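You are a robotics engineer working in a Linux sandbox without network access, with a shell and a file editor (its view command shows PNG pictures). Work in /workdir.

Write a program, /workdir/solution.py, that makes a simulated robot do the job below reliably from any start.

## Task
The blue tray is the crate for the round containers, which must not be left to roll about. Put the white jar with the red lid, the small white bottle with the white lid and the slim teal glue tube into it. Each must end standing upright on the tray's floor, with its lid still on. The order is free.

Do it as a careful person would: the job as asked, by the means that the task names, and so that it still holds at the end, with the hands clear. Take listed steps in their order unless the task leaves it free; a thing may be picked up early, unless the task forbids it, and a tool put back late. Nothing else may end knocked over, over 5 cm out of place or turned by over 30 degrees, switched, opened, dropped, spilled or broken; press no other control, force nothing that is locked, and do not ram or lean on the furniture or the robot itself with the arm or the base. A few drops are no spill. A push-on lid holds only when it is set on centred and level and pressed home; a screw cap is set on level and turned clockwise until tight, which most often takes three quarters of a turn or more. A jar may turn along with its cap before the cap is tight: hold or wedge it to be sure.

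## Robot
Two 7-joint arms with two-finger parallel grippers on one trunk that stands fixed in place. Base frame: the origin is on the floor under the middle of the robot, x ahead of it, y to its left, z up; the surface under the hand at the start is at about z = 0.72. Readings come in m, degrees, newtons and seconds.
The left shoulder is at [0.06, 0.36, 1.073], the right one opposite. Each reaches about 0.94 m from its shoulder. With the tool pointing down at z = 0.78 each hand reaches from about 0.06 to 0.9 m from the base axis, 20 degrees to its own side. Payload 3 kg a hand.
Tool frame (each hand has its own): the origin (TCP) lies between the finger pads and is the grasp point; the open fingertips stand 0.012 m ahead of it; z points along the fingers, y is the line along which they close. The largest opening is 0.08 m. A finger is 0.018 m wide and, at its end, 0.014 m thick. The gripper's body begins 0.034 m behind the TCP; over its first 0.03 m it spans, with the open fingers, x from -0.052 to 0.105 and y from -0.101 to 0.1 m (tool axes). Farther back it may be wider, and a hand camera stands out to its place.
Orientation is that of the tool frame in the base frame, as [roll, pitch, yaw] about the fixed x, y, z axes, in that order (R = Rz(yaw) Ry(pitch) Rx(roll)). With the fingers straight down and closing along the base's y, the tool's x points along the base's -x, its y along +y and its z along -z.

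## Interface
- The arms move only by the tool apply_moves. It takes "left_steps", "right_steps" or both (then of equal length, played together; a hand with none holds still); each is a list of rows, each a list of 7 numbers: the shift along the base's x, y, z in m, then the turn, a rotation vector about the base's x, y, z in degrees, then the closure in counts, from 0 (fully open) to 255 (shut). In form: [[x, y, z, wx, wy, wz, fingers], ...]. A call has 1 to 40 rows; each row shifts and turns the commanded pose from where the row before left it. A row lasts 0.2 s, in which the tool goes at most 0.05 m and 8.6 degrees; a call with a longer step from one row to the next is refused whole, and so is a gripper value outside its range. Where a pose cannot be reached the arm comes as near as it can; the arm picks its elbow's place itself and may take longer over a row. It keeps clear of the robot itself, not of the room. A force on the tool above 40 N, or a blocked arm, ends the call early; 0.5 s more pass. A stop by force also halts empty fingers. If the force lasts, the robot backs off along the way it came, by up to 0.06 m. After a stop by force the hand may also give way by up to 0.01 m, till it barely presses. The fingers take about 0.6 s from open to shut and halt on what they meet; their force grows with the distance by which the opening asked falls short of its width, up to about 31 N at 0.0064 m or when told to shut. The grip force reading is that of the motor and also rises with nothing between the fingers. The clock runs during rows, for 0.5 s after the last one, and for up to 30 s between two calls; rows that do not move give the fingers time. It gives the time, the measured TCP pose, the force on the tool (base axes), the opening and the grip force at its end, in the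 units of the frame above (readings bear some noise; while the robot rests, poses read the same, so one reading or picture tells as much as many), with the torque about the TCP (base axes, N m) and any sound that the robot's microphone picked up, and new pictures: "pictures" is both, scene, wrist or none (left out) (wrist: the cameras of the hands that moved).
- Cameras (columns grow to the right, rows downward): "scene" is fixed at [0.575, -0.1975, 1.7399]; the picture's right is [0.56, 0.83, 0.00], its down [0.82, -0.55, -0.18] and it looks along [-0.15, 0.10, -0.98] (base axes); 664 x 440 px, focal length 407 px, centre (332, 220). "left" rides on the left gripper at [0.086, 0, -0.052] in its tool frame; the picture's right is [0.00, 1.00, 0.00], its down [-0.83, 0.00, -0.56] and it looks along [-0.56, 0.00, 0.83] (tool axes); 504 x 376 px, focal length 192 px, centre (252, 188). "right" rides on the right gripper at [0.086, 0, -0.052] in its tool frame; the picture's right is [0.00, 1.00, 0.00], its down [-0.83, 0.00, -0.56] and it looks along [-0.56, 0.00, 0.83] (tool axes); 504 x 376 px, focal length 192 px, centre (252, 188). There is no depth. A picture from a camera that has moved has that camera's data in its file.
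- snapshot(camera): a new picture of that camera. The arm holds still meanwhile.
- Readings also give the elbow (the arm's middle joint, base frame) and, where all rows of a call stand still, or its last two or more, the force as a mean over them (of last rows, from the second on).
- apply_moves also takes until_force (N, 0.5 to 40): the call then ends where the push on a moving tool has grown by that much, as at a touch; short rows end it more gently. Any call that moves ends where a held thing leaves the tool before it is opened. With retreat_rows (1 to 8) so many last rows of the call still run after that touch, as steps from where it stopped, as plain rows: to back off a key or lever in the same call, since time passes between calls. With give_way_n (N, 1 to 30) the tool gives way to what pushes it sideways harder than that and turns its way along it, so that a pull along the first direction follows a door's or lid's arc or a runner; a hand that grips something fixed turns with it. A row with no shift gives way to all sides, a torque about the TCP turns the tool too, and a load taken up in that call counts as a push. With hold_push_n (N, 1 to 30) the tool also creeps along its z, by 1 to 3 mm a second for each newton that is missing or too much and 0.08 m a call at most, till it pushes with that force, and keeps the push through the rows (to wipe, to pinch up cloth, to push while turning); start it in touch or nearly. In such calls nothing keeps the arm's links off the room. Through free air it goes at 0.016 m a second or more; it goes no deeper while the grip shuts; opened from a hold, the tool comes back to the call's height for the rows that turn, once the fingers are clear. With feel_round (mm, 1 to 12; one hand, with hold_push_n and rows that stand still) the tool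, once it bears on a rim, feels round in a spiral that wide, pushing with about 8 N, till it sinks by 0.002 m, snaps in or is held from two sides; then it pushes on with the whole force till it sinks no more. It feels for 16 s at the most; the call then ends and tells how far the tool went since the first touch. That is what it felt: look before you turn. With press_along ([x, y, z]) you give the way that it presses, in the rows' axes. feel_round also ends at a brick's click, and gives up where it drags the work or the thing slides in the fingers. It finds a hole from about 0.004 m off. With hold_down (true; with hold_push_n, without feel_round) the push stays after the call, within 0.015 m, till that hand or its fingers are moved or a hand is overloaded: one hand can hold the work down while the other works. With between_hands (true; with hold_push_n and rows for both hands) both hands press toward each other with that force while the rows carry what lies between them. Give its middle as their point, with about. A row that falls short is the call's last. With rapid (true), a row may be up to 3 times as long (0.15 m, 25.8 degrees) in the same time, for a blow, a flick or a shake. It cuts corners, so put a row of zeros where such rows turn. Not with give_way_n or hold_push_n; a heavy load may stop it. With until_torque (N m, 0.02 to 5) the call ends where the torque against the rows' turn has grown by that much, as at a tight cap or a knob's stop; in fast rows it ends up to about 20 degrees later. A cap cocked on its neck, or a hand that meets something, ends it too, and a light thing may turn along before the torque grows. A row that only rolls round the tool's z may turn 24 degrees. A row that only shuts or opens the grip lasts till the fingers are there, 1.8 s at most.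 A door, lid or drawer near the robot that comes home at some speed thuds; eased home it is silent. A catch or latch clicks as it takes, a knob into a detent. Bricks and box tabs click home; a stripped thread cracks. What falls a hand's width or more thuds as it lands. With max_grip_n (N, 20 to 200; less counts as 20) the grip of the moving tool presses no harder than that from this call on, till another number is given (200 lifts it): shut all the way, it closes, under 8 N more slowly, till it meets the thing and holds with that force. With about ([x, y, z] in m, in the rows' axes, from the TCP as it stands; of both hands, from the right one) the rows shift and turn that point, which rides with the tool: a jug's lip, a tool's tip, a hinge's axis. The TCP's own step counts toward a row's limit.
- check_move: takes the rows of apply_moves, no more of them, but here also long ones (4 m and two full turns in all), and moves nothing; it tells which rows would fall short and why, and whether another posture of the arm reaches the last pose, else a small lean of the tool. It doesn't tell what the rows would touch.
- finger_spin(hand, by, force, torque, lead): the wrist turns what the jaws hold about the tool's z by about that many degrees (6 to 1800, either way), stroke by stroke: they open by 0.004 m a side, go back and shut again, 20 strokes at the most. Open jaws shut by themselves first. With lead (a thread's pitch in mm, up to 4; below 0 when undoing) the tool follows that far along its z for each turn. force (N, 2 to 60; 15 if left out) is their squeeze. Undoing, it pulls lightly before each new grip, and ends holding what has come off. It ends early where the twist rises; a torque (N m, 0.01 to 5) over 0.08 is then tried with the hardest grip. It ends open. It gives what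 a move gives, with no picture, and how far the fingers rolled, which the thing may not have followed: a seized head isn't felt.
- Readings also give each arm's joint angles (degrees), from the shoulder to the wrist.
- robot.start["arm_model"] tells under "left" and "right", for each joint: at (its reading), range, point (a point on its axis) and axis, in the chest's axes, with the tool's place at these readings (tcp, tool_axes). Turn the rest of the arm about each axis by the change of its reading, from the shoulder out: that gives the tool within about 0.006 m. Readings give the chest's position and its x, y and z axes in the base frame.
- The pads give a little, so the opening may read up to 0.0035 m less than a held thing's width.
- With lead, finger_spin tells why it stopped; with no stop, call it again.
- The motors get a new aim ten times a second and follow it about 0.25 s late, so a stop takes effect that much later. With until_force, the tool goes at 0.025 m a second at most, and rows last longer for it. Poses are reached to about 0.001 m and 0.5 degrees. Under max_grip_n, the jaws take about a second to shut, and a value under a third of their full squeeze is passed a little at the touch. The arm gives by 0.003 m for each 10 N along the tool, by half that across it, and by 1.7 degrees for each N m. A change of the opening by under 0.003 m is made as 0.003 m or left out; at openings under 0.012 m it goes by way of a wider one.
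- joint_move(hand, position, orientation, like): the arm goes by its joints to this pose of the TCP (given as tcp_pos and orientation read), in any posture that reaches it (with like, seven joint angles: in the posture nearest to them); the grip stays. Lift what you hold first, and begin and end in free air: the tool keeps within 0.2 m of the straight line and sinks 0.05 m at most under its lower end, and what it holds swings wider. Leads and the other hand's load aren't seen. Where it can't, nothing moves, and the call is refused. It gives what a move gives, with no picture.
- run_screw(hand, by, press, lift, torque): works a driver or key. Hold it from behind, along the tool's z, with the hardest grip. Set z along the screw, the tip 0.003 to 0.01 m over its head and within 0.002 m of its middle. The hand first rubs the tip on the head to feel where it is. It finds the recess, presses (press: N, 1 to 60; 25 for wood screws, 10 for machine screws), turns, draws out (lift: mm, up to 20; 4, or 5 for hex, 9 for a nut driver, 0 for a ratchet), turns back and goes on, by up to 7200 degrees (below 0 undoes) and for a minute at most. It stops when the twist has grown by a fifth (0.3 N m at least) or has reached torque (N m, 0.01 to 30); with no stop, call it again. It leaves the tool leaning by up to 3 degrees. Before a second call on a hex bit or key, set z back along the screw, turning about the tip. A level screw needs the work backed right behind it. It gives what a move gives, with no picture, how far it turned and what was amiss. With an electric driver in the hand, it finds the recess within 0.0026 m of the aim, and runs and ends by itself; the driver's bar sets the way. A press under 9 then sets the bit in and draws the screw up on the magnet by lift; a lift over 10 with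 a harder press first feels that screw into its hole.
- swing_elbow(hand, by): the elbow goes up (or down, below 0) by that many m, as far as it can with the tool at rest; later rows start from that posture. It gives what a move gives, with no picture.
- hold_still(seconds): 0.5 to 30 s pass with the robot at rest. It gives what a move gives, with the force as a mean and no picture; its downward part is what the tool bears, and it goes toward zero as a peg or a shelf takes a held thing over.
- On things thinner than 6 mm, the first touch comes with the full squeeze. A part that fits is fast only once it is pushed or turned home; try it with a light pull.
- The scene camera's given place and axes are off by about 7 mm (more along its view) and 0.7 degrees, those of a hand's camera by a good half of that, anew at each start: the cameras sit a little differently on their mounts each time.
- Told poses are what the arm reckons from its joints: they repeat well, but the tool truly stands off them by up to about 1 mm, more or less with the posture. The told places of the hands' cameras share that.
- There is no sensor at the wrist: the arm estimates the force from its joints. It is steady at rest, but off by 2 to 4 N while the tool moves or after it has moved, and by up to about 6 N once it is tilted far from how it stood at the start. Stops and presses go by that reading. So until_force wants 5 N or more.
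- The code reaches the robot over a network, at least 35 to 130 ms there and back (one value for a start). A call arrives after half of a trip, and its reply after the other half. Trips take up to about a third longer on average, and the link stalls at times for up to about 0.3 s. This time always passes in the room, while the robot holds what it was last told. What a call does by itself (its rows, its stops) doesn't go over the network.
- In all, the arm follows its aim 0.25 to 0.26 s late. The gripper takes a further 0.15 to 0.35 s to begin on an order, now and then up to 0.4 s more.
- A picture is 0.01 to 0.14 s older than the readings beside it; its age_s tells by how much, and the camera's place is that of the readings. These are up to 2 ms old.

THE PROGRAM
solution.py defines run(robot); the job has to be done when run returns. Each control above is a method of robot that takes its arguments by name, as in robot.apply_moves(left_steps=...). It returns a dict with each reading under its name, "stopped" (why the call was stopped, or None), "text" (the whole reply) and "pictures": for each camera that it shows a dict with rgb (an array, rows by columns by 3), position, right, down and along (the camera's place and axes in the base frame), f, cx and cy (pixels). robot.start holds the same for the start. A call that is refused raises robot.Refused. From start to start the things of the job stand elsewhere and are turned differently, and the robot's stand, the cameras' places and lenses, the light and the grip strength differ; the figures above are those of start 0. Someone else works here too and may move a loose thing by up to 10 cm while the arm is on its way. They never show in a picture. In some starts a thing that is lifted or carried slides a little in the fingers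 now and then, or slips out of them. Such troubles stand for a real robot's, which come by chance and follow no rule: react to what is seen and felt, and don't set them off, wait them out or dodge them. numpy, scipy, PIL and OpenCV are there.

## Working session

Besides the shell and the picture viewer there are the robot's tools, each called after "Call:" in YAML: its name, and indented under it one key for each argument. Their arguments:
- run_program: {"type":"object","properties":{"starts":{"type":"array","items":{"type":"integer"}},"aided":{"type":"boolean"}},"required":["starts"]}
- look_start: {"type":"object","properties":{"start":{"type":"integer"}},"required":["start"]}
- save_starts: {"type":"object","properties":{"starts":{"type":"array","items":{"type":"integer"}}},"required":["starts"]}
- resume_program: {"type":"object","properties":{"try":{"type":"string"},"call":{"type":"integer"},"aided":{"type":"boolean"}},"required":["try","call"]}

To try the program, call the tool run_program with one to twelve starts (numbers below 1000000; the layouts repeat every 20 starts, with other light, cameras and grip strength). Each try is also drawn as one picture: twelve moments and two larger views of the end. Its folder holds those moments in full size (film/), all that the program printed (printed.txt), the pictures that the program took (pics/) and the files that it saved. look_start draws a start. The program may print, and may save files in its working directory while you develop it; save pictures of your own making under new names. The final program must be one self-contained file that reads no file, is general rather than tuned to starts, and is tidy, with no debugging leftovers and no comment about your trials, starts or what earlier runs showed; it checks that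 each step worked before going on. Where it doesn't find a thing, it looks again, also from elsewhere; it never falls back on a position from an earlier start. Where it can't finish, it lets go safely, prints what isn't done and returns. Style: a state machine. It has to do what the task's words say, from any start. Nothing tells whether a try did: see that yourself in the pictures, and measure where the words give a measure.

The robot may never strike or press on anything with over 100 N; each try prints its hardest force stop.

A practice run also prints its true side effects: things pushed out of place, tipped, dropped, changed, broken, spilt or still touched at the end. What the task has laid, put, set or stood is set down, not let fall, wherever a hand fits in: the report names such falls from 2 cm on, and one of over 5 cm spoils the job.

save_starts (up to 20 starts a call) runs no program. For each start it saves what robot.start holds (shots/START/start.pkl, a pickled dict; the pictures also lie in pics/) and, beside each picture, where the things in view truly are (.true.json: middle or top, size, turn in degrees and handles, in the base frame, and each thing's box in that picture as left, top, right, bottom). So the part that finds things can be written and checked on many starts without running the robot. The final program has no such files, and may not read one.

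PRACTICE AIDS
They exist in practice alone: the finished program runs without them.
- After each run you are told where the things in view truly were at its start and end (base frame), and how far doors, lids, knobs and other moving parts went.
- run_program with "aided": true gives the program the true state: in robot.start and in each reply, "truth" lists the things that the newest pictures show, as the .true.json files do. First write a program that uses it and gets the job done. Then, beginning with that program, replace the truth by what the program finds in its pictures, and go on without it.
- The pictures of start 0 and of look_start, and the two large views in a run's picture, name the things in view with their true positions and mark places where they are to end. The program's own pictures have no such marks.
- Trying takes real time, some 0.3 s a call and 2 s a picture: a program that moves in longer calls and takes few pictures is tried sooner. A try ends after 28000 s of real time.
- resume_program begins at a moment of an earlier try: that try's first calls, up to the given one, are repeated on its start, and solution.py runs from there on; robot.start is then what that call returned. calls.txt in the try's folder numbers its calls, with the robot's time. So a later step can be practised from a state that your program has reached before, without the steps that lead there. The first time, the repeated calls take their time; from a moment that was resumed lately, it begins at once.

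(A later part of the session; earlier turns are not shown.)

```bash
cd /workdir && wc -l dev/main.py && cat dev/main.py | sed -n 1,520p
```

```text
999 dev/main.py
"""Stands the jar, the glue tube and the small bottle upright in the blue tray.

The right arm does the work. Its hand camera finds the things by fitting their outlines to the
colours in the pictures, and a state machine (Job) moves one container at a time.
"""
import itertools
from collections import Counter
from dataclasses import dataclass
from enum import Enum, auto

import cv2
import numpy as np
from scipy.ndimage import percentile_filter
from scipy.optimize import differential_evolution, minimize
from scipy.spatial.transform import Rotation

UP = np.array([0.0, 0.0, 1.0])
CIRCLE = np.array([[np.cos(a), np.sin(a)] for a in np.arange(24) * np.pi / 12])
CORNERS = np.array([[1, 1], [-1, 1], [-1, -1], [1, -1]])

BENCH_Z = 0.72
FLOOR_Z, RIM_Z = BENCH_Z + 0.004, BENCH_Z + 0.040
TRAY_FLOOR, TRAY_RIM = np.array([0.089, 0.114]), np.array([0.100, 0.125])    # half sizes

SHOULDER, REACH = np.array([0.06, -0.36]), 0.795    # in plan, with the fingers pointing down
WRIST_RANGE, WRIST_LIMIT = np.radians([100, 135])   # easy and utmost, either way from the bearing
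RIGHTING_YAW = np.radians(-70)                      # a yaw at which the hand can tilt far both ways
FULL_OPENING = 0.08
PAD_MARK = np.array([0.0035, 0.0, 0.013])           # midway between the pads' tips, in tool axes
TRAVEL_Z = BENCH_Z + 0.17
LEFT_REST, RIGHT_REST = (0.33, 0.50, 1.08), (0.40, -0.30, 1.05)
LOOKOUTS = ((0.38, -0.16, 1.03), (0.38, 0.02, 1.03), (0.46, 0.16, 0.98), (0.54, 0.04, 0.98),
            (0.52, -0.14, 0.98), (0.44, -0.28, 0.98), (0.30, -0.20, 1.00), (0.28, -0.04, 1.00),
            (0.32, 0.14, 1.00))

WHITE, RED, TEAL, BLUE, BENCH, SEEN = range(6)      # the layers of a View
FOUND = 0.55                                        # the least match that counts as a sighting
HEADSTAND_DOUBT = 0.025                             # by how much upside down must match better
LEAST_ROOM = 0.003                                  # the least clearance that a move may have
MOST_TRIES, MOST_SURVEYS, MOST_TROUBLES = 20, 60, 25


# ---------------------------------------------------------------- the things

@dataclass(frozen=True)
class Kind:
    """A container: its body and its lid as (height, radius) rings above its foot."""
    name: str
    body: tuple
    lid: tuple
    lid_colour: int
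    lid_weight: float    # the lid's share in recognising it

    @property
    def radius(self):
        return max(radius for _, radius in self.body + self.lid)

    @property
    def height(self):
        return self.lid[-1][0]

    @property
    def grip(self):
        """The height of the deepest grip that keeps the palm off the lid."""
        return self.height - 0.027

    @property
    def narrow_opening(self):
        return 2 * self.radius + 0.014

    @property
    def lean(self):
        """How far the hand leans in taking it from the side, so that it can be stood on its foot."""
        return np.radians(30 if self.height < 0.06 else 20)


KINDS = (
    Kind('jar', ((0, .027), (.004, .030), (.046, .030), (.055, .026)),
         ((.055, .0263), (.0695, .0263), (.071, .025)), RED, 0.5),
    Kind('glue tube', ((0, .0115), (.060, .0118)),
         ((.060, .0123), (.094, .0123), (.097, .010)), TEAL, 0.8),
    Kind('bottle', ((0, .016), (.003, .0185), (.030, .0185), (.037, .0155)),
         ((.037, .016), (.053, .0155)), WHITE, 0.0),
)


def direction(angle):
    return np.array([np.cos(angle), np.sin(angle), 0.0])


def turned(points, angle):
    """The plan of points in the axes of a frame that is turned by angle."""
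    x, y = points[..., 0], points[..., 1]
    return np.stack([x * np.cos(angle) + y * np.sin(angle),
                     y * np.cos(angle) - x * np.sin(angle)], axis=-1)


def at_height(points, z):
    plan = np.asarray(points, float)[..., :2]
    return np.concatenate([plan, np.full_like(plan[..., :1], z)], axis=-1)


def plan_distance(a, b):
    return np.linalg.norm(a[..., :2] - b[..., :2], axis=-1)


@dataclass
class Container:
    kind: Kind
    foot: np.ndarray
    axis: np.ndarray

    @property
    def upright(self):
        return self.axis[2] > 0.95

    @property
    def lying(self):
        return abs(self.axis[2]) < 0.5

    @property
    def middle(self):
        return self.at(self.kind.height / 2)

    @property
    def bottom(self):
        return self.shell()[:, 2].min()

    @property
    def grip_point(self):
        if self.lying:
            return self.at(0.58 * self.kind.height) + 0.005 * UP
        return self.at(self.kind.grip if self.upright else 0.012)

    def at(self, height):
        return self.foot + height * self.axis

    def moved(self, shift, turn=np.eye(3)):
        return Container(self.kind, turn @ self.foot + shift, turn @ self.axis)

    def shell(self, part=None, grow=0.0):
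        """Points on the surface of a part (by default of the whole), grown all round."""
        rings = np.array(part or self.kind.body + self.kind.lid, float)
        rings[:, 0] += grow * np.sign(rings[:, 0] - rings[:, 0].mean())
        rings[:, 1] += grow
        x, y, z = self.axis * np.copysign(1, self.axis[2])
        across = np.array([[1 - x * x / (1 + z), -x * y / (1 + z), -x],
                           [-x * y / (1 + z), 1 - y * y / (1 + z), -y]])
        points = rings[:, :1, None] * self.axis + rings[:, 1:, None] * (CIRCLE @ across)
        return self.foot + points.reshape(-1, 3)

    def balls(self):
        """Centres and radius of a row of balls that stands in for it as an obstacle."""
        kind = self.kind
        heights = np.linspace(kind.radius / 2, kind.height - kind.radius / 2, 5)
        return self.foot[..., None, :] + heights[:, None] * self.axis, kind.radius


@dataclass
class Tray:
    centre: np.ndarray
    yaw: float

    def room(self, points):
        """How far the points lie inside the edge of its floor."""
        return np.min(TRAY_FLOOR - np.abs(turned(points[..., :2] - self.centre, self.yaw)), axis=-1)

    def holds(self, thing):
        return thing.upright and self.room(thing.foot) > 0

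    def place(self, local, z):
        return at_height(turned(local, -self.yaw) + self.centre, z)

    def shell(self, grow=0.0):
        rounded = CIRCLE[::2] * (0.012 + grow)
        return np.vstack([self.place((CORNERS[:, None] * (half - 0.012) + rounded).reshape(-1, 2), z)
                          for half, z in ((TRAY_RIM, RIM_Z), (TRAY_FLOOR + 0.002, BENCH_Z))])

    def balls(self):
        """Centres and radius of a ring of balls that stands in for its rim."""
        corners = CORNERS * (TRAY_RIM - 0.002)
        sides = np.linspace(corners, np.roll(corners, 1, axis=0), 12, endpoint=False)
        return self.place(sides.reshape(-1, 2), RIM_Z - 0.004), 0.005


@dataclass
class Bench:
    """The near right corner of the bench, whose two edges bound the work."""
    corner: np.ndarray
    yaw: float

    def room(self, points):
        """How far the points lie inside those edges."""
        return np.min(turned(points[..., :2] - self.corner, self.yaw), axis=-1)


# ---------------------------------------------------------------- seeing

def tool_pose(reply, hand='right'):
    turn = Rotation.from_euler('xyz', reply[hand + '_orientation'], degrees=True)
    return np.array(reply[hand + '_tcp_pos']), turn.as_matrix()


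def chroma(rgb):
    """The log ratios of red and of blue to green, which shading leaves alone."""
    level = np.log(cv2.GaussianBlur(rgb.astype(np.float32), (0, 0), 1.0) + 4)
    return level[..., [0, 2]] - level[..., [1]]


def bounce_tint(r, b):
    """How much yellower the bench makes its own shade, as a smooth field of blue chroma."""
    shade = np.where((np.abs(r) < 0.08) & (np.abs(b) < 0.08), b, 0)
    coarse = np.minimum(cv2.resize(shade, None, fx=1 / 8, fy=1 / 8, interpolation=cv2.INTER_AREA), 0)
    return cv2.resize(cv2.GaussianBlur(percentile_filter(coarse, 20, 17), (0, 0), 2), b.shape[::-1])


class View:
    """A picture of the right hand's camera as layers of evidence for colours, from -1 to 1."""

    def __init__(self, reply, bench_tint=0.0, mount_error=np.zeros(3)):
        picture = reply['pictures']['right']
        self.reply, self.rgb = reply, picture['rgb']
        self.tcp, self.tool = tool_pose(reply)
        self.gap = reply['right_finger_gap']
        self.origin = np.array(picture['position']) + self.tool @ mount_error
        self.axes = np.column_stack([picture['right'], picture['down'], picture['along']])
        self.f, self.centre = picture['f'], np.array([picture['cx'], picture['cy']]) - 0.5

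        r, b = np.moveaxis(chroma(self.rgb) - bench_tint, 2, 0)
        b = b - bounce_tint(r, b)
        white = np.minimum.reduce([(b - .024) / .025, (.3 - b) / .1, (.2 - np.abs(r + .03)) / .1])
        red = np.minimum((r - .4) / .2, (b + .35) / .1)
        teal = np.minimum((-r - .24) / .12, (.3 - b) / .08)
        blue = np.minimum((b - .3) / .1, (-r - .15) / .1)
        bare = np.minimum((.025 - np.abs(b)) / .01, (.06 - np.abs(r)) / .02)
        bench = np.maximum(bare, np.minimum(blue, 0))    # the tray says nothing of what is under it
        self.layers = np.float32(np.clip(np.dstack([white, red, teal, blue, bench, np.ones_like(r)]), -1, 1))

        self.layers[int(self.centre[1] + 0.77 * self.f):] = 0    # the palm
        for side in (-1, 1):
            finger = [(x, side * (self.gap / 2 + y), z) for x in (-.011, .011)
                      for y, z in ((0, .013), (.016, .013), (0, -.012), (.012, -.036), (.042, -.036))]
            self.hide(self.tcp + finger @ self.tool.T)

    def project(self, points):
        local = (points - self.origin) @ self.axes
        return np.float32(local[..., :2] / np.maximum(local[..., 2:], 0.01) * self.f + self.centre)

    def on_ray(self, point, z):
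        """The point at height z that lines up with point in the picture."""
        return self.origin + (point - self.origin) * (z - self.origin[2]) / (point[2] - self.origin[2])

    def outline(self, points):
        return cv2.convexHull(self.project(points))[:, 0]

    def hide(self, points):
        """Discards the evidence within the outline of something that is accounted for."""
        mask = np.zeros(self.layers.shape[:2], np.uint8)
        cv2.fillConvexPoly(mask, np.int32(np.round(self.outline(points))), 1)
        self.layers[mask > 0] = 0
        self.row_sums = np.cumsum(np.pad(self.layers, ((0, 0), (1, 0), (0, 0))), axis=1)

    def sums(self, points):
        """The sum of each layer within the outline of points."""
        ring = self.outline(points)
        ring = np.roll(ring, -ring[:, 1].argmin(), axis=0)
        last = ring[:, 1].argmax()
        top, bottom = np.clip(ring[[0, last], 1], 0, len(self.layers) - 1)
        rows = top + (bottom - top) * (np.arange(48) + 0.5) / 48
        sides = ring[:last + 1], np.vstack([ring[:1], ring[:last - 1:-1]])
        columns = np.sort([np.interp(rows, side[:, 1], side[:, 0]) for side in sides], axis=0)
        left, right = cv2.remap(self.row_sums, np.float32(columns + 0.5), np.float32([rows, rows]),
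                                cv2.INTER_LINEAR, borderMode=cv2.BORDER_REPLICATE)
        return (right - left).mean(axis=0) * (bottom - top)

    def share_seen(self, points):
        return self.sums(points)[SEEN] / max(cv2.contourArea(self.outline(points)), 1)

    def patches(self, layer, radius, z, allowed):
        """The allowed places at height z that best show a patch of that colour and size."""
        cell = 0.005
        grid = at_height(np.dstack(np.meshgrid(np.arange(0.1, 1.0, cell), np.arange(-0.6, 0.6, cell))), z)
        plan = cv2.remap(self.layers[..., layer] + self.layers[..., SEEN], self.project(grid), None,
                         cv2.INTER_LINEAR)
        inner, outer = (cv2.GaussianBlur(plan, (0, 0), k * radius / cell) for k in (0.6, 1.6))
        patch = inner - outer
        peak = (patch == cv2.dilate(patch, np.ones((5, 5)))) & (patch > 0.1) & allowed(grid)
        return grid[peak][np.argsort(-patch[peak])[:10]]


def find_mount_error(views):
    """How far the camera sits off its told place, in tool axes, from where it sees the open pads."""
    view, zoom, reach = views[0], 4, 35
    bright = np.float32(np.max([each.rgb.max(axis=2) for each in views], axis=0))
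    bright = cv2.GaussianBlur(bright, (0, 0), 0.7)
    rays = []
    for side in (-1, 1):
        pad = view.tcp + view.tool @ (0, side * (view.gap / 2 + 0.005), 0)
        u, v = np.int32(view.project(pad)) - reach
        window = cv2.resize(bright[v:v + 2 * reach, u:u + 2 * reach], None, fx=zoom, fy=zoom)
        black, behind = np.percentile(window, [5, 75])
        dark = cv2.morphologyEx(np.uint8(window < 0.65 * black + 0.35 * behind), cv2.MORPH_OPEN,
                                np.ones((4 * zoom + 1,) * 2))
        blobs = cv2.connectedComponentsWithStats(dark)[2][1:]
        if not len(blobs):
            return None
        left, top, width, _, _ = blobs[blobs[:, 4].argmax()] / zoom
        tip = np.array([u + left + (width if side < 0 else 0), v + top]) - 0.5
        rays.append(view.tool.T @ view.axes @ np.append((tip - view.centre) / view.f, 1))
    span = rays[1] - rays[0]
    to_mark = np.mean(rays, axis=0) * view.gap / span[1]
    error = PAD_MARK - to_mark - view.tool.T @ (view.origin - view.tcp)
    return error if np.linalg.norm(error) < 0.022 and abs(span[0]) < 0.015 else None


def climb(score, start, step):
    """The local maximum of score near start, as (value, place)."""
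    simplex = np.vstack([start, start + step * np.eye(len(start))])
    result = minimize(lambda place: -score(place), start, method='Nelder-Mead',
                      options={'initial_simplex': simplex, 'xatol': 2e-4, 'fatol': np.inf})
    return -result.fun, result.x


def best_of(fits):
    return max(fits, key=lambda fit: fit[0], default=(-1, None))


def contrast(inside, around, layer):
    """How much more of a colour lies inside an outline than round it, from -1 to 1."""
    least = 5 + 0.1 * abs(inside[SEEN] + around[SEEN])
    within, without = (np.clip(sums[layer] / max(sums[SEEN], least), -1, 1) for sums in (inside, around))
    return (within - without) / 2


def container_match(view, thing):
    """How well the view shows that container there, from -1 to 1."""
    kind = thing.kind
    whole = view.sums(thing.shell())
    around = view.sums(thing.shell(grow=0.006)) - whole
    match = contrast(whole, around, WHITE)
    if kind.lid_weight:
        lid_in_front = (view.origin - thing.at(kind.lid[0][0])) @ thing.axis > 0
        lid = view.sums(thing.shell(kind.lid)) if lid_in_front else whole - view.sums(thing.shell(kind.body))
        around_lid = view.sums(thing.shell(kind.lid, grow=0.006)) - lid
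        match = kind.lid_weight * contrast(lid, around_lid, kind.lid_colour) \
            + (1 - kind.lid_weight) * contrast(whole - lid, around, WHITE)
    return match * min(1, view.share_seen(thing.shell()) / 0.6)


def find_container(views, kind, bench, tray, region, any_way_up):
    """The pose in a region (middle, radius) where all the views best show that kind: (match, container).

    A place is that of the container's middle, with a third number for its heading if it lies.
    """
    def resting(place, sign):
        lies = len(place) == 3
        axis = sign * (direction(place[2] / kind.height) if lies else UP)
        z = (FLOOR_Z if tray.room(place) > 0 else BENCH_Z) + (kind.radius if lies else kind.height / 2)
        return Container(kind, at_height(place, z) - axis * kind.height / 2, axis)

    def score(place, sign=1):
        return np.mean([container_match(view, resting(place, sign)) for view in views])

    def within(places, margin=0.04):
        return (bench.room(places) > -0.03 - margin) & (plan_distance(places, region[0]) < region[1] + margin)

    def fits(places, signs):
        for place in sorted(places, key=lambda place: score(place, signs[0]), reverse=True)[:3]:
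            for sign in signs:
                match, fitted = climb(lambda place: score(place, sign), place, 0.005)
                if within(fitted, 0):
                    yield match, resting(fitted, sign)

    mark = (kind.lid[0][0] * bool(kind.lid_weight) + kind.height) / 2    # height of its colour patch
    patches = views[-1].patches(kind.lid_colour, kind.radius, BENCH_Z + mark, within)
    lying = [at_height(views[-1].on_ray(patch, BENCH_Z + kind.radius)
                       - direction(heading) * (mark - kind.height / 2 + off), heading * kind.height)
             for patch in patches for heading in np.arange(8) * np.pi / 4 for off in (-0.015, 0, 0.015)]
    found = [*fits(patches[:, :2], [1]), *fits(lying, [1, -1])]
    if any_way_up:
        bases = views[-1].patches(WHITE, kind.radius, BENCH_Z + 0.7 * kind.height, within)
        found += [(match - HEADSTAND_DOUBT, thing) for match, thing in fits(bases[:, :2], [-1])]
    return best_of(found)


def stands_there(view, thing):
    """Whether a view from close by still shows the container in its place."""
    match, shift = climb(lambda shift: container_match(view, thing.moved(at_height(shift, 0))), np.zeros(2), 0.004)
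    return match > 0.6 * FOUND and np.linalg.norm(shift) < 0.008


def find_slide(view, thing):
    """How far the held container has slid down from where it was gripped: (match, distance)."""
    return best_of((container_match(view, thing.moved(-slide * UP)), slide)
                   for slide in np.arange(-0.004, 0.045, 0.001))


def tray_match(view, tray):
    inside = view.sums(tray.shell())
    return contrast(inside, view.sums(tray.shell(grow=0.015)) - inside, BLUE)


def tray_at(place):
    """The tray at a place whose third number is a tenth of its yaw."""
    return Tray(place[:2], place[2] / 0.1)


def find_tray(views, bench):
    """The place where all the views best show the tray: (match, tray)."""
    def score(place):
        tray = tray_at(place)
        return np.mean([tray_match(view, tray) * min(1, view.share_seen(tray.shell()) / 0.3) for view in views])

    patches = views[-1].patches(BLUE, 0.08, RIM_Z, lambda places: bench.room(places) > -0.08)
    fits = [climb(score, at_height(patch, yaw * 0.1), 0.02)
            for patch in patches[:2] for yaw in np.arange(4) * np.pi / 4]
    return best_of((match, tray_at(place)) for match, place in fits if bench.room(place) > 0)


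def tray_is_there(view, tray):
    """Whether the view shows the tray there, and not clearly better at a place nearby."""
    best, _ = climb(lambda place: tray_match(view, tray_at(place)), at_height(tray.centre, tray.yaw * 0.1), 0.01)
    return tray_match(view, tray) > max(FOUND, best - 0.2)


def find_bench_tint(views):
    """The chroma of the bench, from views of the surface under the hand."""
    grid = np.dstack(np.meshgrid(np.linspace(0.38, 0.52, 30), np.linspace(-0.18, 0.18, 60)))
    samples = [cv2.remap(chroma(view.rgb), view.project(at_height(grid, BENCH_Z)), None, cv2.INTER_LINEAR)
               for view in views]
    return np.median(samples, axis=(0, 1, 2))


def find_bench(views):
    """The corner that takes in most of the bench's colour and least else, over all the views."""
    def score(place):
        near, right, skew = place
        plan = [(near, right), (0.65, right + skew * (0.65 - near) / 0.3),
                (0.65, 0.2), (near - skew * (0.2 - right) / 0.3, 0.2)]
        return sum(view.sums(at_height(plan, BENCH_Z))[BENCH] for view in views)

    corners = itertools.product(np.arange(0.1, 0.45, 0.03), np.arange(-0.55, -0.1, 0.03), [0.0])
    _, place = climb(score, np.array(max(corners, key=score)), 0.01)
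    return Bench(place[:2], np.arctan(place[2] / 0.3))


# ---------------------------------------------------------------- planning

@dataclass
class Pose:
    """A pose of the tool. At yaw 0 its camera is nearest the robot; tilt raises the camera."""
    tcp: np.ndarray
    yaw: float = 0.0
    tilt: float = 0.0

    @staticmethod
    def of(tcp, tool):
        yaw = np.arctan2(-tool[0, 1], tool[1, 1])
        return Pose(tcp, bearing(tcp) + twist_at(tcp, yaw), np.arctan2(tool[2, 0], -tool[2, 2]))

    @property
    def tool(self):
        return Rotation.from_euler('yz', [self.tilt, self.yaw]).as_matrix() * (-1, 1, -1)

    def at_height(self, z):
        return Pose(at_height(self.tcp, z), self.yaw, self.tilt)

    def shifted(self, shift):
        return Pose(self.tcp + shift, self.yaw, self.tilt)


def bearing(points):
    """The direction from the shoulder to the points, which is the wrist's easiest yaw."""
    return np.arctan2(points[..., 1] - SHOULDER[1], points[..., 0] - SHOULDER[0])


def twist_at(point, yaw):
    """How far that yaw has the wrist turned from its easiest at that point."""
    return (yaw - bearing(point) + np.pi) % (2 * np.pi) - np.pi


def hand_room(pose, opening, obstacle):
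    """The hand's clearance from an obstacle. The pose may hold arrays of places and yaws."""
    centres, radius = obstacle.balls()
    offset = centres - pose.tcp[..., None, :]
    ahead, y = np.moveaxis(turned(offset, np.asarray(pose.yaw)[..., None]), -1, 0)
    x = offset[..., 2] * np.sin(pose.tilt) - ahead * np.cos(pose.tilt)
    z = -offset[..., 2] * np.cos(pose.tilt) - ahead * np.sin(pose.tilt)
    boxes = ((-.010, .010, opening / 2 + .016, -.005, .012),    # x range, half width and z range of
             (-.012, .012, opening / 2 + .028, -.020, -.005),   # fingertips, fingers, links and palm
             (-.014, .014, opening / 2 + .044, -.034, -.020),
             (-.052, .105, .101, -.350, -.034))
    distances = [np.sqrt((x - np.clip(x, x0, x1)) ** 2 + (y - np.clip(y, -half, half)) ** 2
                         + (z - np.clip(z, z0, z1)) ** 2).min(axis=-1) for x0, x1, half, z0, z1 in boxes]
    return np.min(distances, axis=0) - radius


def risk(rooms):
    """A cost that grows steeply as any of the clearances shrinks."""
    return sum(np.exp(np.minimum(-room / 0.008, 30)) for room in rooms)


def plan_grasp(thing, obstacles):
    """The grasp of a standing container with most room for the hand: (cost, room, pose)."""
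    poses = Pose(thing.grip_point, bearing(thing.foot) + np.linspace(-WRIST_RANGE, WRIST_RANGE, 21))
    rooms = [hand_room(poses, FULL_OPENING, obstacle) for obstacle in obstacles]
    costs = risk(rooms) + 0.03 * poses.yaw ** 2
    best = costs.argmin()
    return costs[best], np.min(rooms, axis=0)[best], Pose(poses.tcp, poses.yaw[best])


def fallen_moves(thing, obstacles):
    """Ways to deal with a fallen container, best first, as (grasp, opening, yaw and tilt at release).

    The first way for a lying one stands it up. All others lay it down so that this can follow.
    """
    lean, easiest = thing.kind.lean, bearing(thing.middle)
    heading = np.arctan2(thing.axis[1], thing.axis[0])
    if thing.lying:
        ways = [(heading + np.pi, -lean, (RIGHTING_YAW, np.pi / 2 - lean)),
```

```bash
cd /workdir && cat dev/main.py | sed -n 520,1100p
```

```text
        ways = [(heading + np.pi, -lean, (RIGHTING_YAW, np.pi / 2 - lean)),
                (heading + np.pi, 0.0, (RIGHTING_YAW, 0.0)),
                (heading, 0.0, (RIGHTING_YAW + np.pi, 0.0))]
    else:
        ways = [(easiest + twist, -np.pi / 4, (RIGHTING_YAW, np.pi / 4)) for twist in (0, -0.8, 0.8, -1.6, 1.6)]
    for yaw, tilt, release in ways:
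        twist = twist_at(thing.middle, yaw)
        grasp = Pose(thing.grip_point, easiest + twist, tilt)
        for opening in (min(FULL_OPENING, 2 * thing.kind.radius + 0.03), thing.kind.narrow_opening):
            if abs(twist) < WRIST_LIMIT and min(hand_room(grasp, opening, each) for each in obstacles) > 0:
                yield grasp, opening, release
                break


def bench_spots(kind, bench, obstacles, views):
    """Bare places on the bench with room to stand that kind up, best first."""
    grid = np.dstack(np.meshgrid(np.arange(0.08, 0.32, 0.03), np.arange(0.08, 0.45, 0.03))).reshape(-1, 2)
    spots = at_height(turned(grid, -bench.yaw) + bench.corner, BENCH_Z)
    rooms = [hand_room(Pose(spots + kind.radius * UP, RIGHTING_YAW, tilt), FULL_OPENING, obstacle) - 0.01
             for tilt in (-kind.lean, np.pi / 2 - kind.lean) for obstacle in obstacles]
    sums = np.array([sum(view.sums(spot + at_height(0.11 * CIRCLE, 0)) for view in views) for spot in spots])
    costs = risk(rooms) - sums[:, BENCH] / (sums[:, SEEN] + 100)
    usable = (np.min(rooms, axis=0) > 0) & (np.abs(twist_at(spots, RIGHTING_YAW)) < WRIST_LIMIT - 0.2)
    return spots[usable][np.argsort(costs[usable])]


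def spot_rooms(thing, yaw, tray, bench, others):
    """The clearances that matter in standing a container in the tray with the hand at that yaw."""
    kind = thing.kind
    pose = Pose(thing.at(kind.grip), yaw)
    far_side = np.sort(tray.place(CORNERS * TRAY_RIM, RIM_Z)[:, 0])[2:].mean()
    palm_front = thing.foot[..., 0] + 0.052 * np.abs(np.cos(yaw)) + 0.101 * np.abs(np.sin(yaw))
    rooms = [tray.room(thing.foot) - kind.radius,
             bench.room(thing.foot) - 0.005,    # an overhanging tray must not be pressed on
             REACH + 0.01 - plan_distance(thing.foot, SHOULDER),
             far_side + 0.02 - palm_front]      # what stands beyond the tray is not mapped
    rooms += [hand_room(pose, kind.narrow_opening, obstacle) for obstacle in [tray] + others]
    rooms += [plan_distance(other.balls()[0], thing.foot[..., None, :]).min(axis=-1)
              - kind.radius - other.kind.radius for other in others]
    return rooms


def plan_spots(kinds, tray, bench, things):
    """Spots for standing the kinds in the tray in that order: (cost, room, the first spot)."""
    def spots(values):
        for kind, (u, v, twist) in zip(kinds, np.split(values, len(kinds))):
            foot = tray.place(np.stack([u, v], axis=-1) * (TRAY_FLOOR - kind.radius), FLOOR_Z)
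            yield Container(kind, foot, UP), bearing(foot) + twist * WRIST_RANGE

    def rooms(values):
        layout = dict(things)
        for thing, yaw in spots(values):
            layout.pop(thing.kind, None)
            yield from spot_rooms(thing, yaw, tray, bench, list(layout.values()))
            layout[thing.kind] = thing

    def cost(values):
        return risk(rooms(values)) + sum(0.03 * yaw ** 2 for _, yaw in spots(values))

    result = differential_evolution(cost, [(-1, 1)] * 3 * len(kinds), maxiter=120, tol=0.02, seed=0,
                                    polish=False, updating='deferred', vectorized=True)
    first, yaw = next(spots(result.x))
    return result.fun, min(rooms(result.x)), Pose(first.foot, yaw)


# ---------------------------------------------------------------- moving

class Interrupted(Exception):
    """A move did not end as it should."""


class Arm:
    """The right arm, moved along straight lines."""

    def __init__(self, robot):
        self.robot, self.reply, self.closure = robot, robot.start, 0

    @property
    def pose(self):
        return Pose.of(*tool_pose(self.reply))

    @property
    def gap(self):
        return self.reply['right_finger_gap']

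    def rows(self, target, step, hand='right'):
        tcp, tool = tool_pose(self.reply, hand)
        start = Pose.of(tcp, tool)
        turn = np.array([target.yaw - start.yaw, target.tilt - start.tilt])
        count = int(max(np.linalg.norm(target.tcp - tcp) / step, np.linalg.norm(turn) / np.radians(7))) + 1
        rows = []
        for share in np.arange(1, count + 1) / count:
            before, tool = tool, Pose(tcp, *((start.yaw, start.tilt) + share * turn)).tool
            twist = Rotation.from_matrix(tool @ before.T).as_rotvec(degrees=True)
            rows.append([*map(float, (target.tcp - tcp) / count), *map(float, twist), self.closure])
        return rows

    def play(self, rows, **options):
        """Plays the rows and tells why they were stopped, if they were."""
        for first in range(0, len(rows), 40):
            self.reply = self.robot.apply_moves(right_steps=rows[first:first + 40], **options)
            if self.reply['stopped']:
                return self.reply['stopped']
        return None

    def park_left(self):
        self.reply = self.robot.apply_moves(left_steps=self.rows(Pose(np.array(LEFT_REST)), 0.04, 'left'))

    def move(self, target, step=0.04, within=0.004):
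        """Goes to the target through free air, and corrects once if it ends farther off than within."""
        for _ in range(2):
            stopped = self.play(self.rows(target, step))
            if stopped:
                raise Interrupted(stopped)
            miss = np.linalg.norm(self.pose.tcp - target.tcp)
            if miss < within:
                return
        if miss > 2 * within + 0.002:
            raise Interrupted('the arm fell short')

    def reaches(self, target):
        return 'fall short' not in self.robot.check_move(right_steps=self.rows(target, 0.1))['text']

    def rise(self, z=TRAVEL_Z, step=0.025):
        if self.pose.tcp[2] < z - 0.005:
            self.move(self.pose.at_height(z), step, within=0.01)

    def feel(self, target, step):
        """Creeps to the target and tells whether something stopped it on the way."""
        return bool(self.play(self.rows(target, step), until_force=6))

    def set_opening(self, opening):
        self.closure = int(round(255 * (1 - opening / FULL_OPENING)))
        self.play([[0.0] * 6 + [self.closure]] * 2)

    def picture(self):
        self.play([[0.0] * 6 + [self.closure]], pictures='wrist')
        return self.reply


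# ---------------------------------------------------------------- the job

class State(Enum):
    PREPARE = auto()
    SURVEY = auto()
    PLAN = auto()
    APPROACH = auto()
    GRASP = auto()
    LIFT = auto()
    CARRY = auto()
    SET_DOWN = auto()
    RELEASE = auto()
    RECOVER = auto()
    PUT_BACK = auto()
    FINISH = auto()
    ENDED = auto()


@dataclass
class Move:
    """One container's way from where it is to a spot."""
    kind: Kind
    grasp: Pose
    opening: float
    spot: Pose           # the point that is to bear it, and the tool's yaw and tilt there
    later: tuple = ()    # the kinds that still need room in the tray after it


class Job:
    """The state machine: each state is the method of that name, which returns the next state."""

    def __init__(self, robot):
        self.robot, self.arm = robot, Arm(robot)
        self.bench_tint, self.mount_error = 0.0, np.zeros(3)
        self.bench, self.tray, self.bench_views = None, None, []
        self.things = {}    # where the latest survey saw each kind
        self.move = None
        self.hold = None    # the held container as it was gripped, in tool axes
        self.slide = 0.0    # how far it has slid down since
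        self.upset = set()  # the kinds that have fallen, and so may stand on their lids
        self.tries, self.misses = Counter(), Counter()
        self.surveys = self.troubles = 0

    def run(self):
        state = State.PREPARE
        while state is not State.ENDED and self.troubles < 2 * MOST_TROUBLES:
            try:
                state = getattr(self, state.name.lower())()
            except (Interrupted, self.robot.Refused) as trouble:
                print(f'{state.name.lower()} was interrupted: {trouble}')
                self.troubles += 1
                state = State.RECOVER
        for kind in self.waiting():
            print(f'Not done: the {kind.name} was not seen standing in the tray.')
        if not self.waiting():
            print('Done: all three containers stand in the tray.')

    # ---- what the states share

    def look(self, pose=None):
        if pose:
            self.arm.move(pose, within=0.02)
        return View(self.arm.picture(), self.bench_tint, self.mount_error)

    def others(self, *kinds):
        return [thing for kind, thing in self.things.items() if kind not in kinds]

    def waiting(self):
        return [kind for kind in KINDS if kind not in self.things or not self.tray.holds(self.things[kind])]

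    def find(self, views, kind, region):
        ends_differ = kind.lid_weight > 0 or views[-1].tcp[2] < TRAVEL_Z    # by colour, or by shape from close by
        return find_container(views, kind, self.bench, self.tray, region, ends_differ and kind in self.upset)

    def identify(self, views, sightings, region=(SHOULDER, REACH + 0.15)):
        """Enters each container that the views show better than so far, as (match, container)."""
        for kind in KINDS:
            if self.hold and kind is self.hold.kind:
                continue
            match, thing = self.find(views, kind, region)
            if match > sightings.get(kind, (FOUND,))[0]:
                sightings[kind] = match, thing
            if kind in sightings:
                for view in views:
                    view.hide(sightings[kind][1].shell(grow=0.002))
        self.things = {kind: thing for kind, (_, thing) in sightings.items()}

    def held(self, pose=None):
        """The held container with the tool at that pose, or where it is."""
        pose = pose or self.arm.pose
        return self.hold.moved(pose.tcp - self.slide * UP, pose.tool)

    def gripping(self):
        return self.hold is not None and self.arm.gap > self.hold.kind.radius

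    def check_hold(self, pose=None):
        """Measures how far the container has slid in the fingers, and gives the view of the rest."""
        view = self.look(pose)
        if not self.gripping():
            raise Interrupted(f'the {self.hold.kind.name} has left the fingers')
        match, slide = find_slide(view, self.hold.moved(view.tcp, view.tool))
        if match > FOUND / 2:
            self.slide = slide
        view.hide(self.held().shell(grow=0.003))
        return view

    def over_spot(self, z):
        """The pose that has the held container over its spot with its lowest point at z."""
        spot = self.move.spot
        thing = self.held(spot)
        return spot.shifted(at_height(spot.tcp - thing.middle, z - thing.bottom))

    def carrying_height(self):
        """A height for the held container that clears the rim and all that stands near its way."""
        move = self.move
        way = np.linspace(self.held().middle, move.spot.tcp, 50)
        swept = 0.4 if move.spot.tilt else move.kind.radius + 0.045
        tops = [other.shell()[:, 2].max() for other in self.others(move.kind)
                if plan_distance(way, other.middle).min() < swept + other.kind.radius]
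        return max([RIM_Z] + tops) + 0.035

    def spot_as_planned(self, view):
        """Whether the view from over the spot shows the tray unmoved and nothing on the spot."""
        for other in self.others(self.move.kind):
            view.hide(other.shell(grow=0.004))
        floor = view.sums(self.move.spot.tcp + at_height(CIRCLE * (self.move.kind.radius + 0.004), 0))
        return tray_is_there(view, self.tray) and floor[BLUE] >= 0.6 * floor[SEEN]

    def plan_fallen(self, kind):
        """A move that brings a fallen container nearer to standing upright, if there is one."""
        self.upset.add(kind)
        obstacles = self.others(kind) + [self.tray]
        ways = [way for way in fallen_moves(self.things[kind], obstacles) if self.arm.reaches(way[0])]
        if not ways:
            return self.plan_clearing(self.things[kind])
        grasp, opening, release = ways[self.misses[kind] % len(ways)]
        for point in bench_spots(kind, self.bench, obstacles, self.bench_views)[:15]:
            if all(self.arm.reaches(Pose(point + 0.03 * UP, *turn))
                   for turn in (release, (RIGHTING_YAW, -kind.lean))):
                return Move(kind, grasp, opening, Pose(point, *release))
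        return None

    def plan_clearing(self, fallen):
        """A move that takes a standing container out of the way to a fallen one, if one is in it."""
        for blocked, opening, _ in fallen_moves(fallen, [self.tray]):
            for thing in self.others(fallen.kind):
                if thing.upright and hand_room(blocked, opening, thing) <= 0 and self.arm.reaches(blocked):
                    obstacles = self.others(thing.kind) + [self.tray]
                    _, room, grasp = plan_grasp(thing, obstacles)
                    for point in bench_spots(thing.kind, self.bench, obstacles, self.bench_views):
                        if room > LEAST_ROOM and plan_distance(point, fallen.middle) > 0.18:
                            return Move(thing.kind, grasp, FULL_OPENING, Pose(point, bearing(point)))
        return None

    def plan_standing(self, kinds):
        """The first move of the order and the spots that leave the hand most room, if there is one."""
        plans = []
        for order in itertools.permutations(kinds):
            grasps = [plan_grasp(self.things[kind], self.others(*order[:count]) + [self.tray])
                      for count, kind in enumerate(order, 1)]
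            cost, room, spot = plan_spots(order, self.tray, self.bench, self.things)
            if min(room, grasps[0][1]) > LEAST_ROOM:
                move = Move(order[0], grasps[0][2], FULL_OPENING, spot, order[1:])
                plans.append((-cost - sum(grasp[0] for grasp in grasps), move))
        return best_of(plans)[1]

    # ---- the states

    def prepare(self):
        """Clears the left arm away, calibrates the hand camera and finds the bench and the tray."""
        self.arm.park_left()
        views = []
        for y in (0.08, -0.04, 0.02, -0.10):
            views.append(self.look(Pose(np.array([0.44, y, 1.0]), 0.0, np.radians(30))))
            error = find_mount_error(views) if len(views) > 1 else None
            if error is not None:
                self.mount_error = self.mount_error + error
                break
        self.bench_tint = find_bench_tint(views)
        views = [View(view.reply, self.bench_tint, self.mount_error) for view in views]
        for place in LOOKOUTS:
            views.append(self.look(Pose(np.array(place))))
            self.bench = find_bench(views)
            match, tray = find_tray(views[-1:], self.bench)
            if match > FOUND:
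                self.tray = tray
                return State.SURVEY
        print('The blue tray was not found.')
        return State.FINISH

    def survey(self):
        """Finds everything afresh, from pairs of views: over the tray first, then over the bench."""
        self.surveys += 1
        self.things, self.bench_views = {}, []
        self.arm.rise(TRAVEL_Z + 0.07)
        outward = self.tray.centre - (0.04, 0) - SHOULDER
        middle = SHOULDER + outward * min(1, 0.69 / np.linalg.norm(outward))
        places = [at_height(middle + (0, side), TRAVEL_Z + 0.07) for side in (0.05, -0.05)] + list(LOOKOUTS)
        sightings, best_tray, views = {}, (FOUND, None), []
        for place in places:
            views.append((self.check_hold if self.hold else self.look)(Pose(np.array(place))))
            if len(views) > 1:
                self.identify(views[-2:], sightings)
                best_tray = best_of([best_tray, find_tray(views[-2:], self.bench)])
                self.tray = best_tray[1] or self.tray
            if best_tray[1] and not self.waiting():
                return State.FINISH
            if best_tray[1] and len(views) >= 4 and len(sightings) + bool(self.hold) == len(KINDS):
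                break
        self.bench_views = views[2:]
        return State.PLAN if best_tray[1] and self.surveys < MOST_SURVEYS else State.FINISH

    def plan(self):
        """Chooses the next move, or a new spot for the container that is already in the hand."""
        if self.hold:
            order = (self.move.kind,) + self.move.later
            _, room, self.move.spot = plan_spots(order, self.tray, self.bench, self.things)
            for_tray = self.held(Pose(np.zeros(3))).upright
            return State.CARRY if for_tray and room > LEAST_ROOM else State.PUT_BACK
        kinds = [kind for kind in self.waiting() if kind in self.things and self.tries[kind] < MOST_TRIES]
        standing = [kind for kind in kinds if self.things[kind].upright]
        moves = itertools.chain((self.plan_fallen(kind) for kind in kinds if kind not in standing),
                                (self.plan_standing(some) for count in range(len(standing), 0, -1)
                                 for some in itertools.combinations(standing, count)))
        self.move = next(filter(None, moves), None)
        if not self.move:
            return State.FINISH
        self.tries[self.move.kind] += 1
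        return State.APPROACH

    def approach(self):
        """Comes over the container and makes sure from two heights that all is as planned."""
        move, planned = self.move, self.things[self.move.kind]
        above = Pose(move.grasp.tcp, move.grasp.yaw)
        views = [self.look(above.at_height(TRAVEL_Z + 0.02))]
        if self.find(views, move.kind, (planned.middle, 0.04))[0] < 0.8 * FOUND:
            return State.SURVEY
        views.append(self.look(above.shifted(0.065 * UP)))
        self.identify(views, {each.kind: (FOUND, each) for each in self.others(move.kind)}, (planned.middle, 0.15))
        if move.kind not in self.things:
            return State.SURVEY
        thing = self.things[move.kind]
        if plan_distance(thing.middle, planned.middle) > 0.02 or thing.axis @ planned.axis < 0.85:
            return State.PLAN
        swing = np.arcsin(np.cross(planned.axis, thing.axis)[2])
        move.grasp = Pose(thing.grip_point, move.grasp.yaw + swing, move.grasp.tilt)
        room = min(hand_room(move.grasp, move.opening, each) for each in self.others(move.kind) + [self.tray])
        return State.GRASP if room > 0 else State.PLAN

    def grasp(self):
        """Feels its way down round the container, looks once more, and shuts the fingers."""
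        move, thing = self.move, self.things[self.move.kind]
        self.misses[move.kind] += 1
        self.arm.set_opening(move.opening)
        self.arm.move(move.grasp.at_height(self.arm.pose.tcp[2]), within=0.0015)
        if self.arm.feel(move.grasp, 0.005) and self.arm.pose.tcp[2] > move.grasp.tcp[2] + 0.004:
            raise Interrupted('the hand met something on the way down')
        if thing.upright and not stands_there(self.look(), thing):
            raise Interrupted(f'the {move.kind.name} is not between the fingers')
        self.arm.set_opening(0)
        if abs(self.arm.gap - 2 * move.kind.radius) > 0.006:
            self.arm.set_opening(move.opening)
            raise Interrupted(f'the grip is not as wide as the {move.kind.name}')
        self.misses[move.kind] -= 1
        move.grasp = self.arm.pose
        centred = np.diag([1, 0, 1]) @ move.grasp.tool.T
        self.hold, self.slide = thing.moved(-centred @ move.grasp.tcp, centred), 0.0
        del self.things[move.kind]
        return State.LIFT

    def lift(self):
        """Lifts the container to carrying height, making up for any slide in the fingers."""
        for _ in range(3):
            self.arm.move(self.arm.pose.shifted(UP * (self.carrying_height() - self.held().bottom)), 0.02)
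            self.check_hold()
            if self.held().bottom > self.carrying_height() - 0.006:
                break
        return State.CARRY

    def carry(self):
        """Brings it over its spot, and makes sure that it is still held and the spot still free."""
        self.arm.move(self.over_spot(max(self.carrying_height(), self.held().bottom)), 0.03)
        view = self.check_hold()
        in_tray = self.tray.room(self.move.spot.tcp) > 0
        return State.SURVEY if in_tray and not self.spot_as_planned(view) else State.SET_DOWN

    def set_down(self):
        """Lowers it till it touches, which has to be at the height of what is to bear it."""
        z = self.move.spot.tcp[2]
        self.arm.move(self.over_spot(self.held().bottom), within=0.0015)
        if not (self.arm.feel(self.over_spot(z + 0.008), 0.005) or self.arm.feel(self.over_spot(z - 0.035), 0.002)):
            raise Interrupted('nothing was felt under the container')
        if not self.gripping() or self.held().bottom > z + 0.006:
            self.check_hold()
        if self.held().bottom > z + 0.014:
            raise Interrupted('the container touched down too high')
        return State.RELEASE

    def release(self):
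        """Opens just enough, and draws the fingers off along their length."""
        self.arm.set_opening(self.hold.kind.narrow_opening)
        self.hold = None
        self.arm.move(self.arm.pose.shifted(-0.045 * self.arm.pose.tool[:, 2]), 0.01)
        self.arm.rise()
        self.arm.set_opening(FULL_OPENING)
        return State.SURVEY

    def recover(self):
        """Gets clear after a trouble, and starts again from what is then seen."""
        if self.hold:
            self.arm.set_opening(0)    # lets the fingers settle, so that their gap tells
            if not self.gripping():
                self.upset.add(self.hold.kind)
                self.hold = None
        if not self.hold:
            self.arm.rise()
            self.arm.set_opening(FULL_OPENING)
        if self.troubles >= MOST_TROUBLES:
            return State.FINISH
        return State.SURVEY if self.tray else State.PREPARE

    def put_back(self):
        """Sets the held container down again where it was taken from."""
        self.arm.rise(TRAVEL_Z + 0.07)
        self.arm.move(self.move.grasp.at_height(self.arm.pose.tcp[2]))
        if not self.arm.feel(self.move.grasp.shifted(-0.01 * UP), 0.003):
            raise Interrupted('nothing was felt under the container')
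        return State.RELEASE

    def finish(self):
        """Leaves the hands empty and clear of everything."""
        if self.hold:
            return State.PUT_BACK
        self.arm.rise(TRAVEL_Z + 0.07)
        self.arm.move(Pose(np.array(RIGHT_REST)), within=0.02)
        return State.ENDED


def run(robot):
    Job(robot).run()
```

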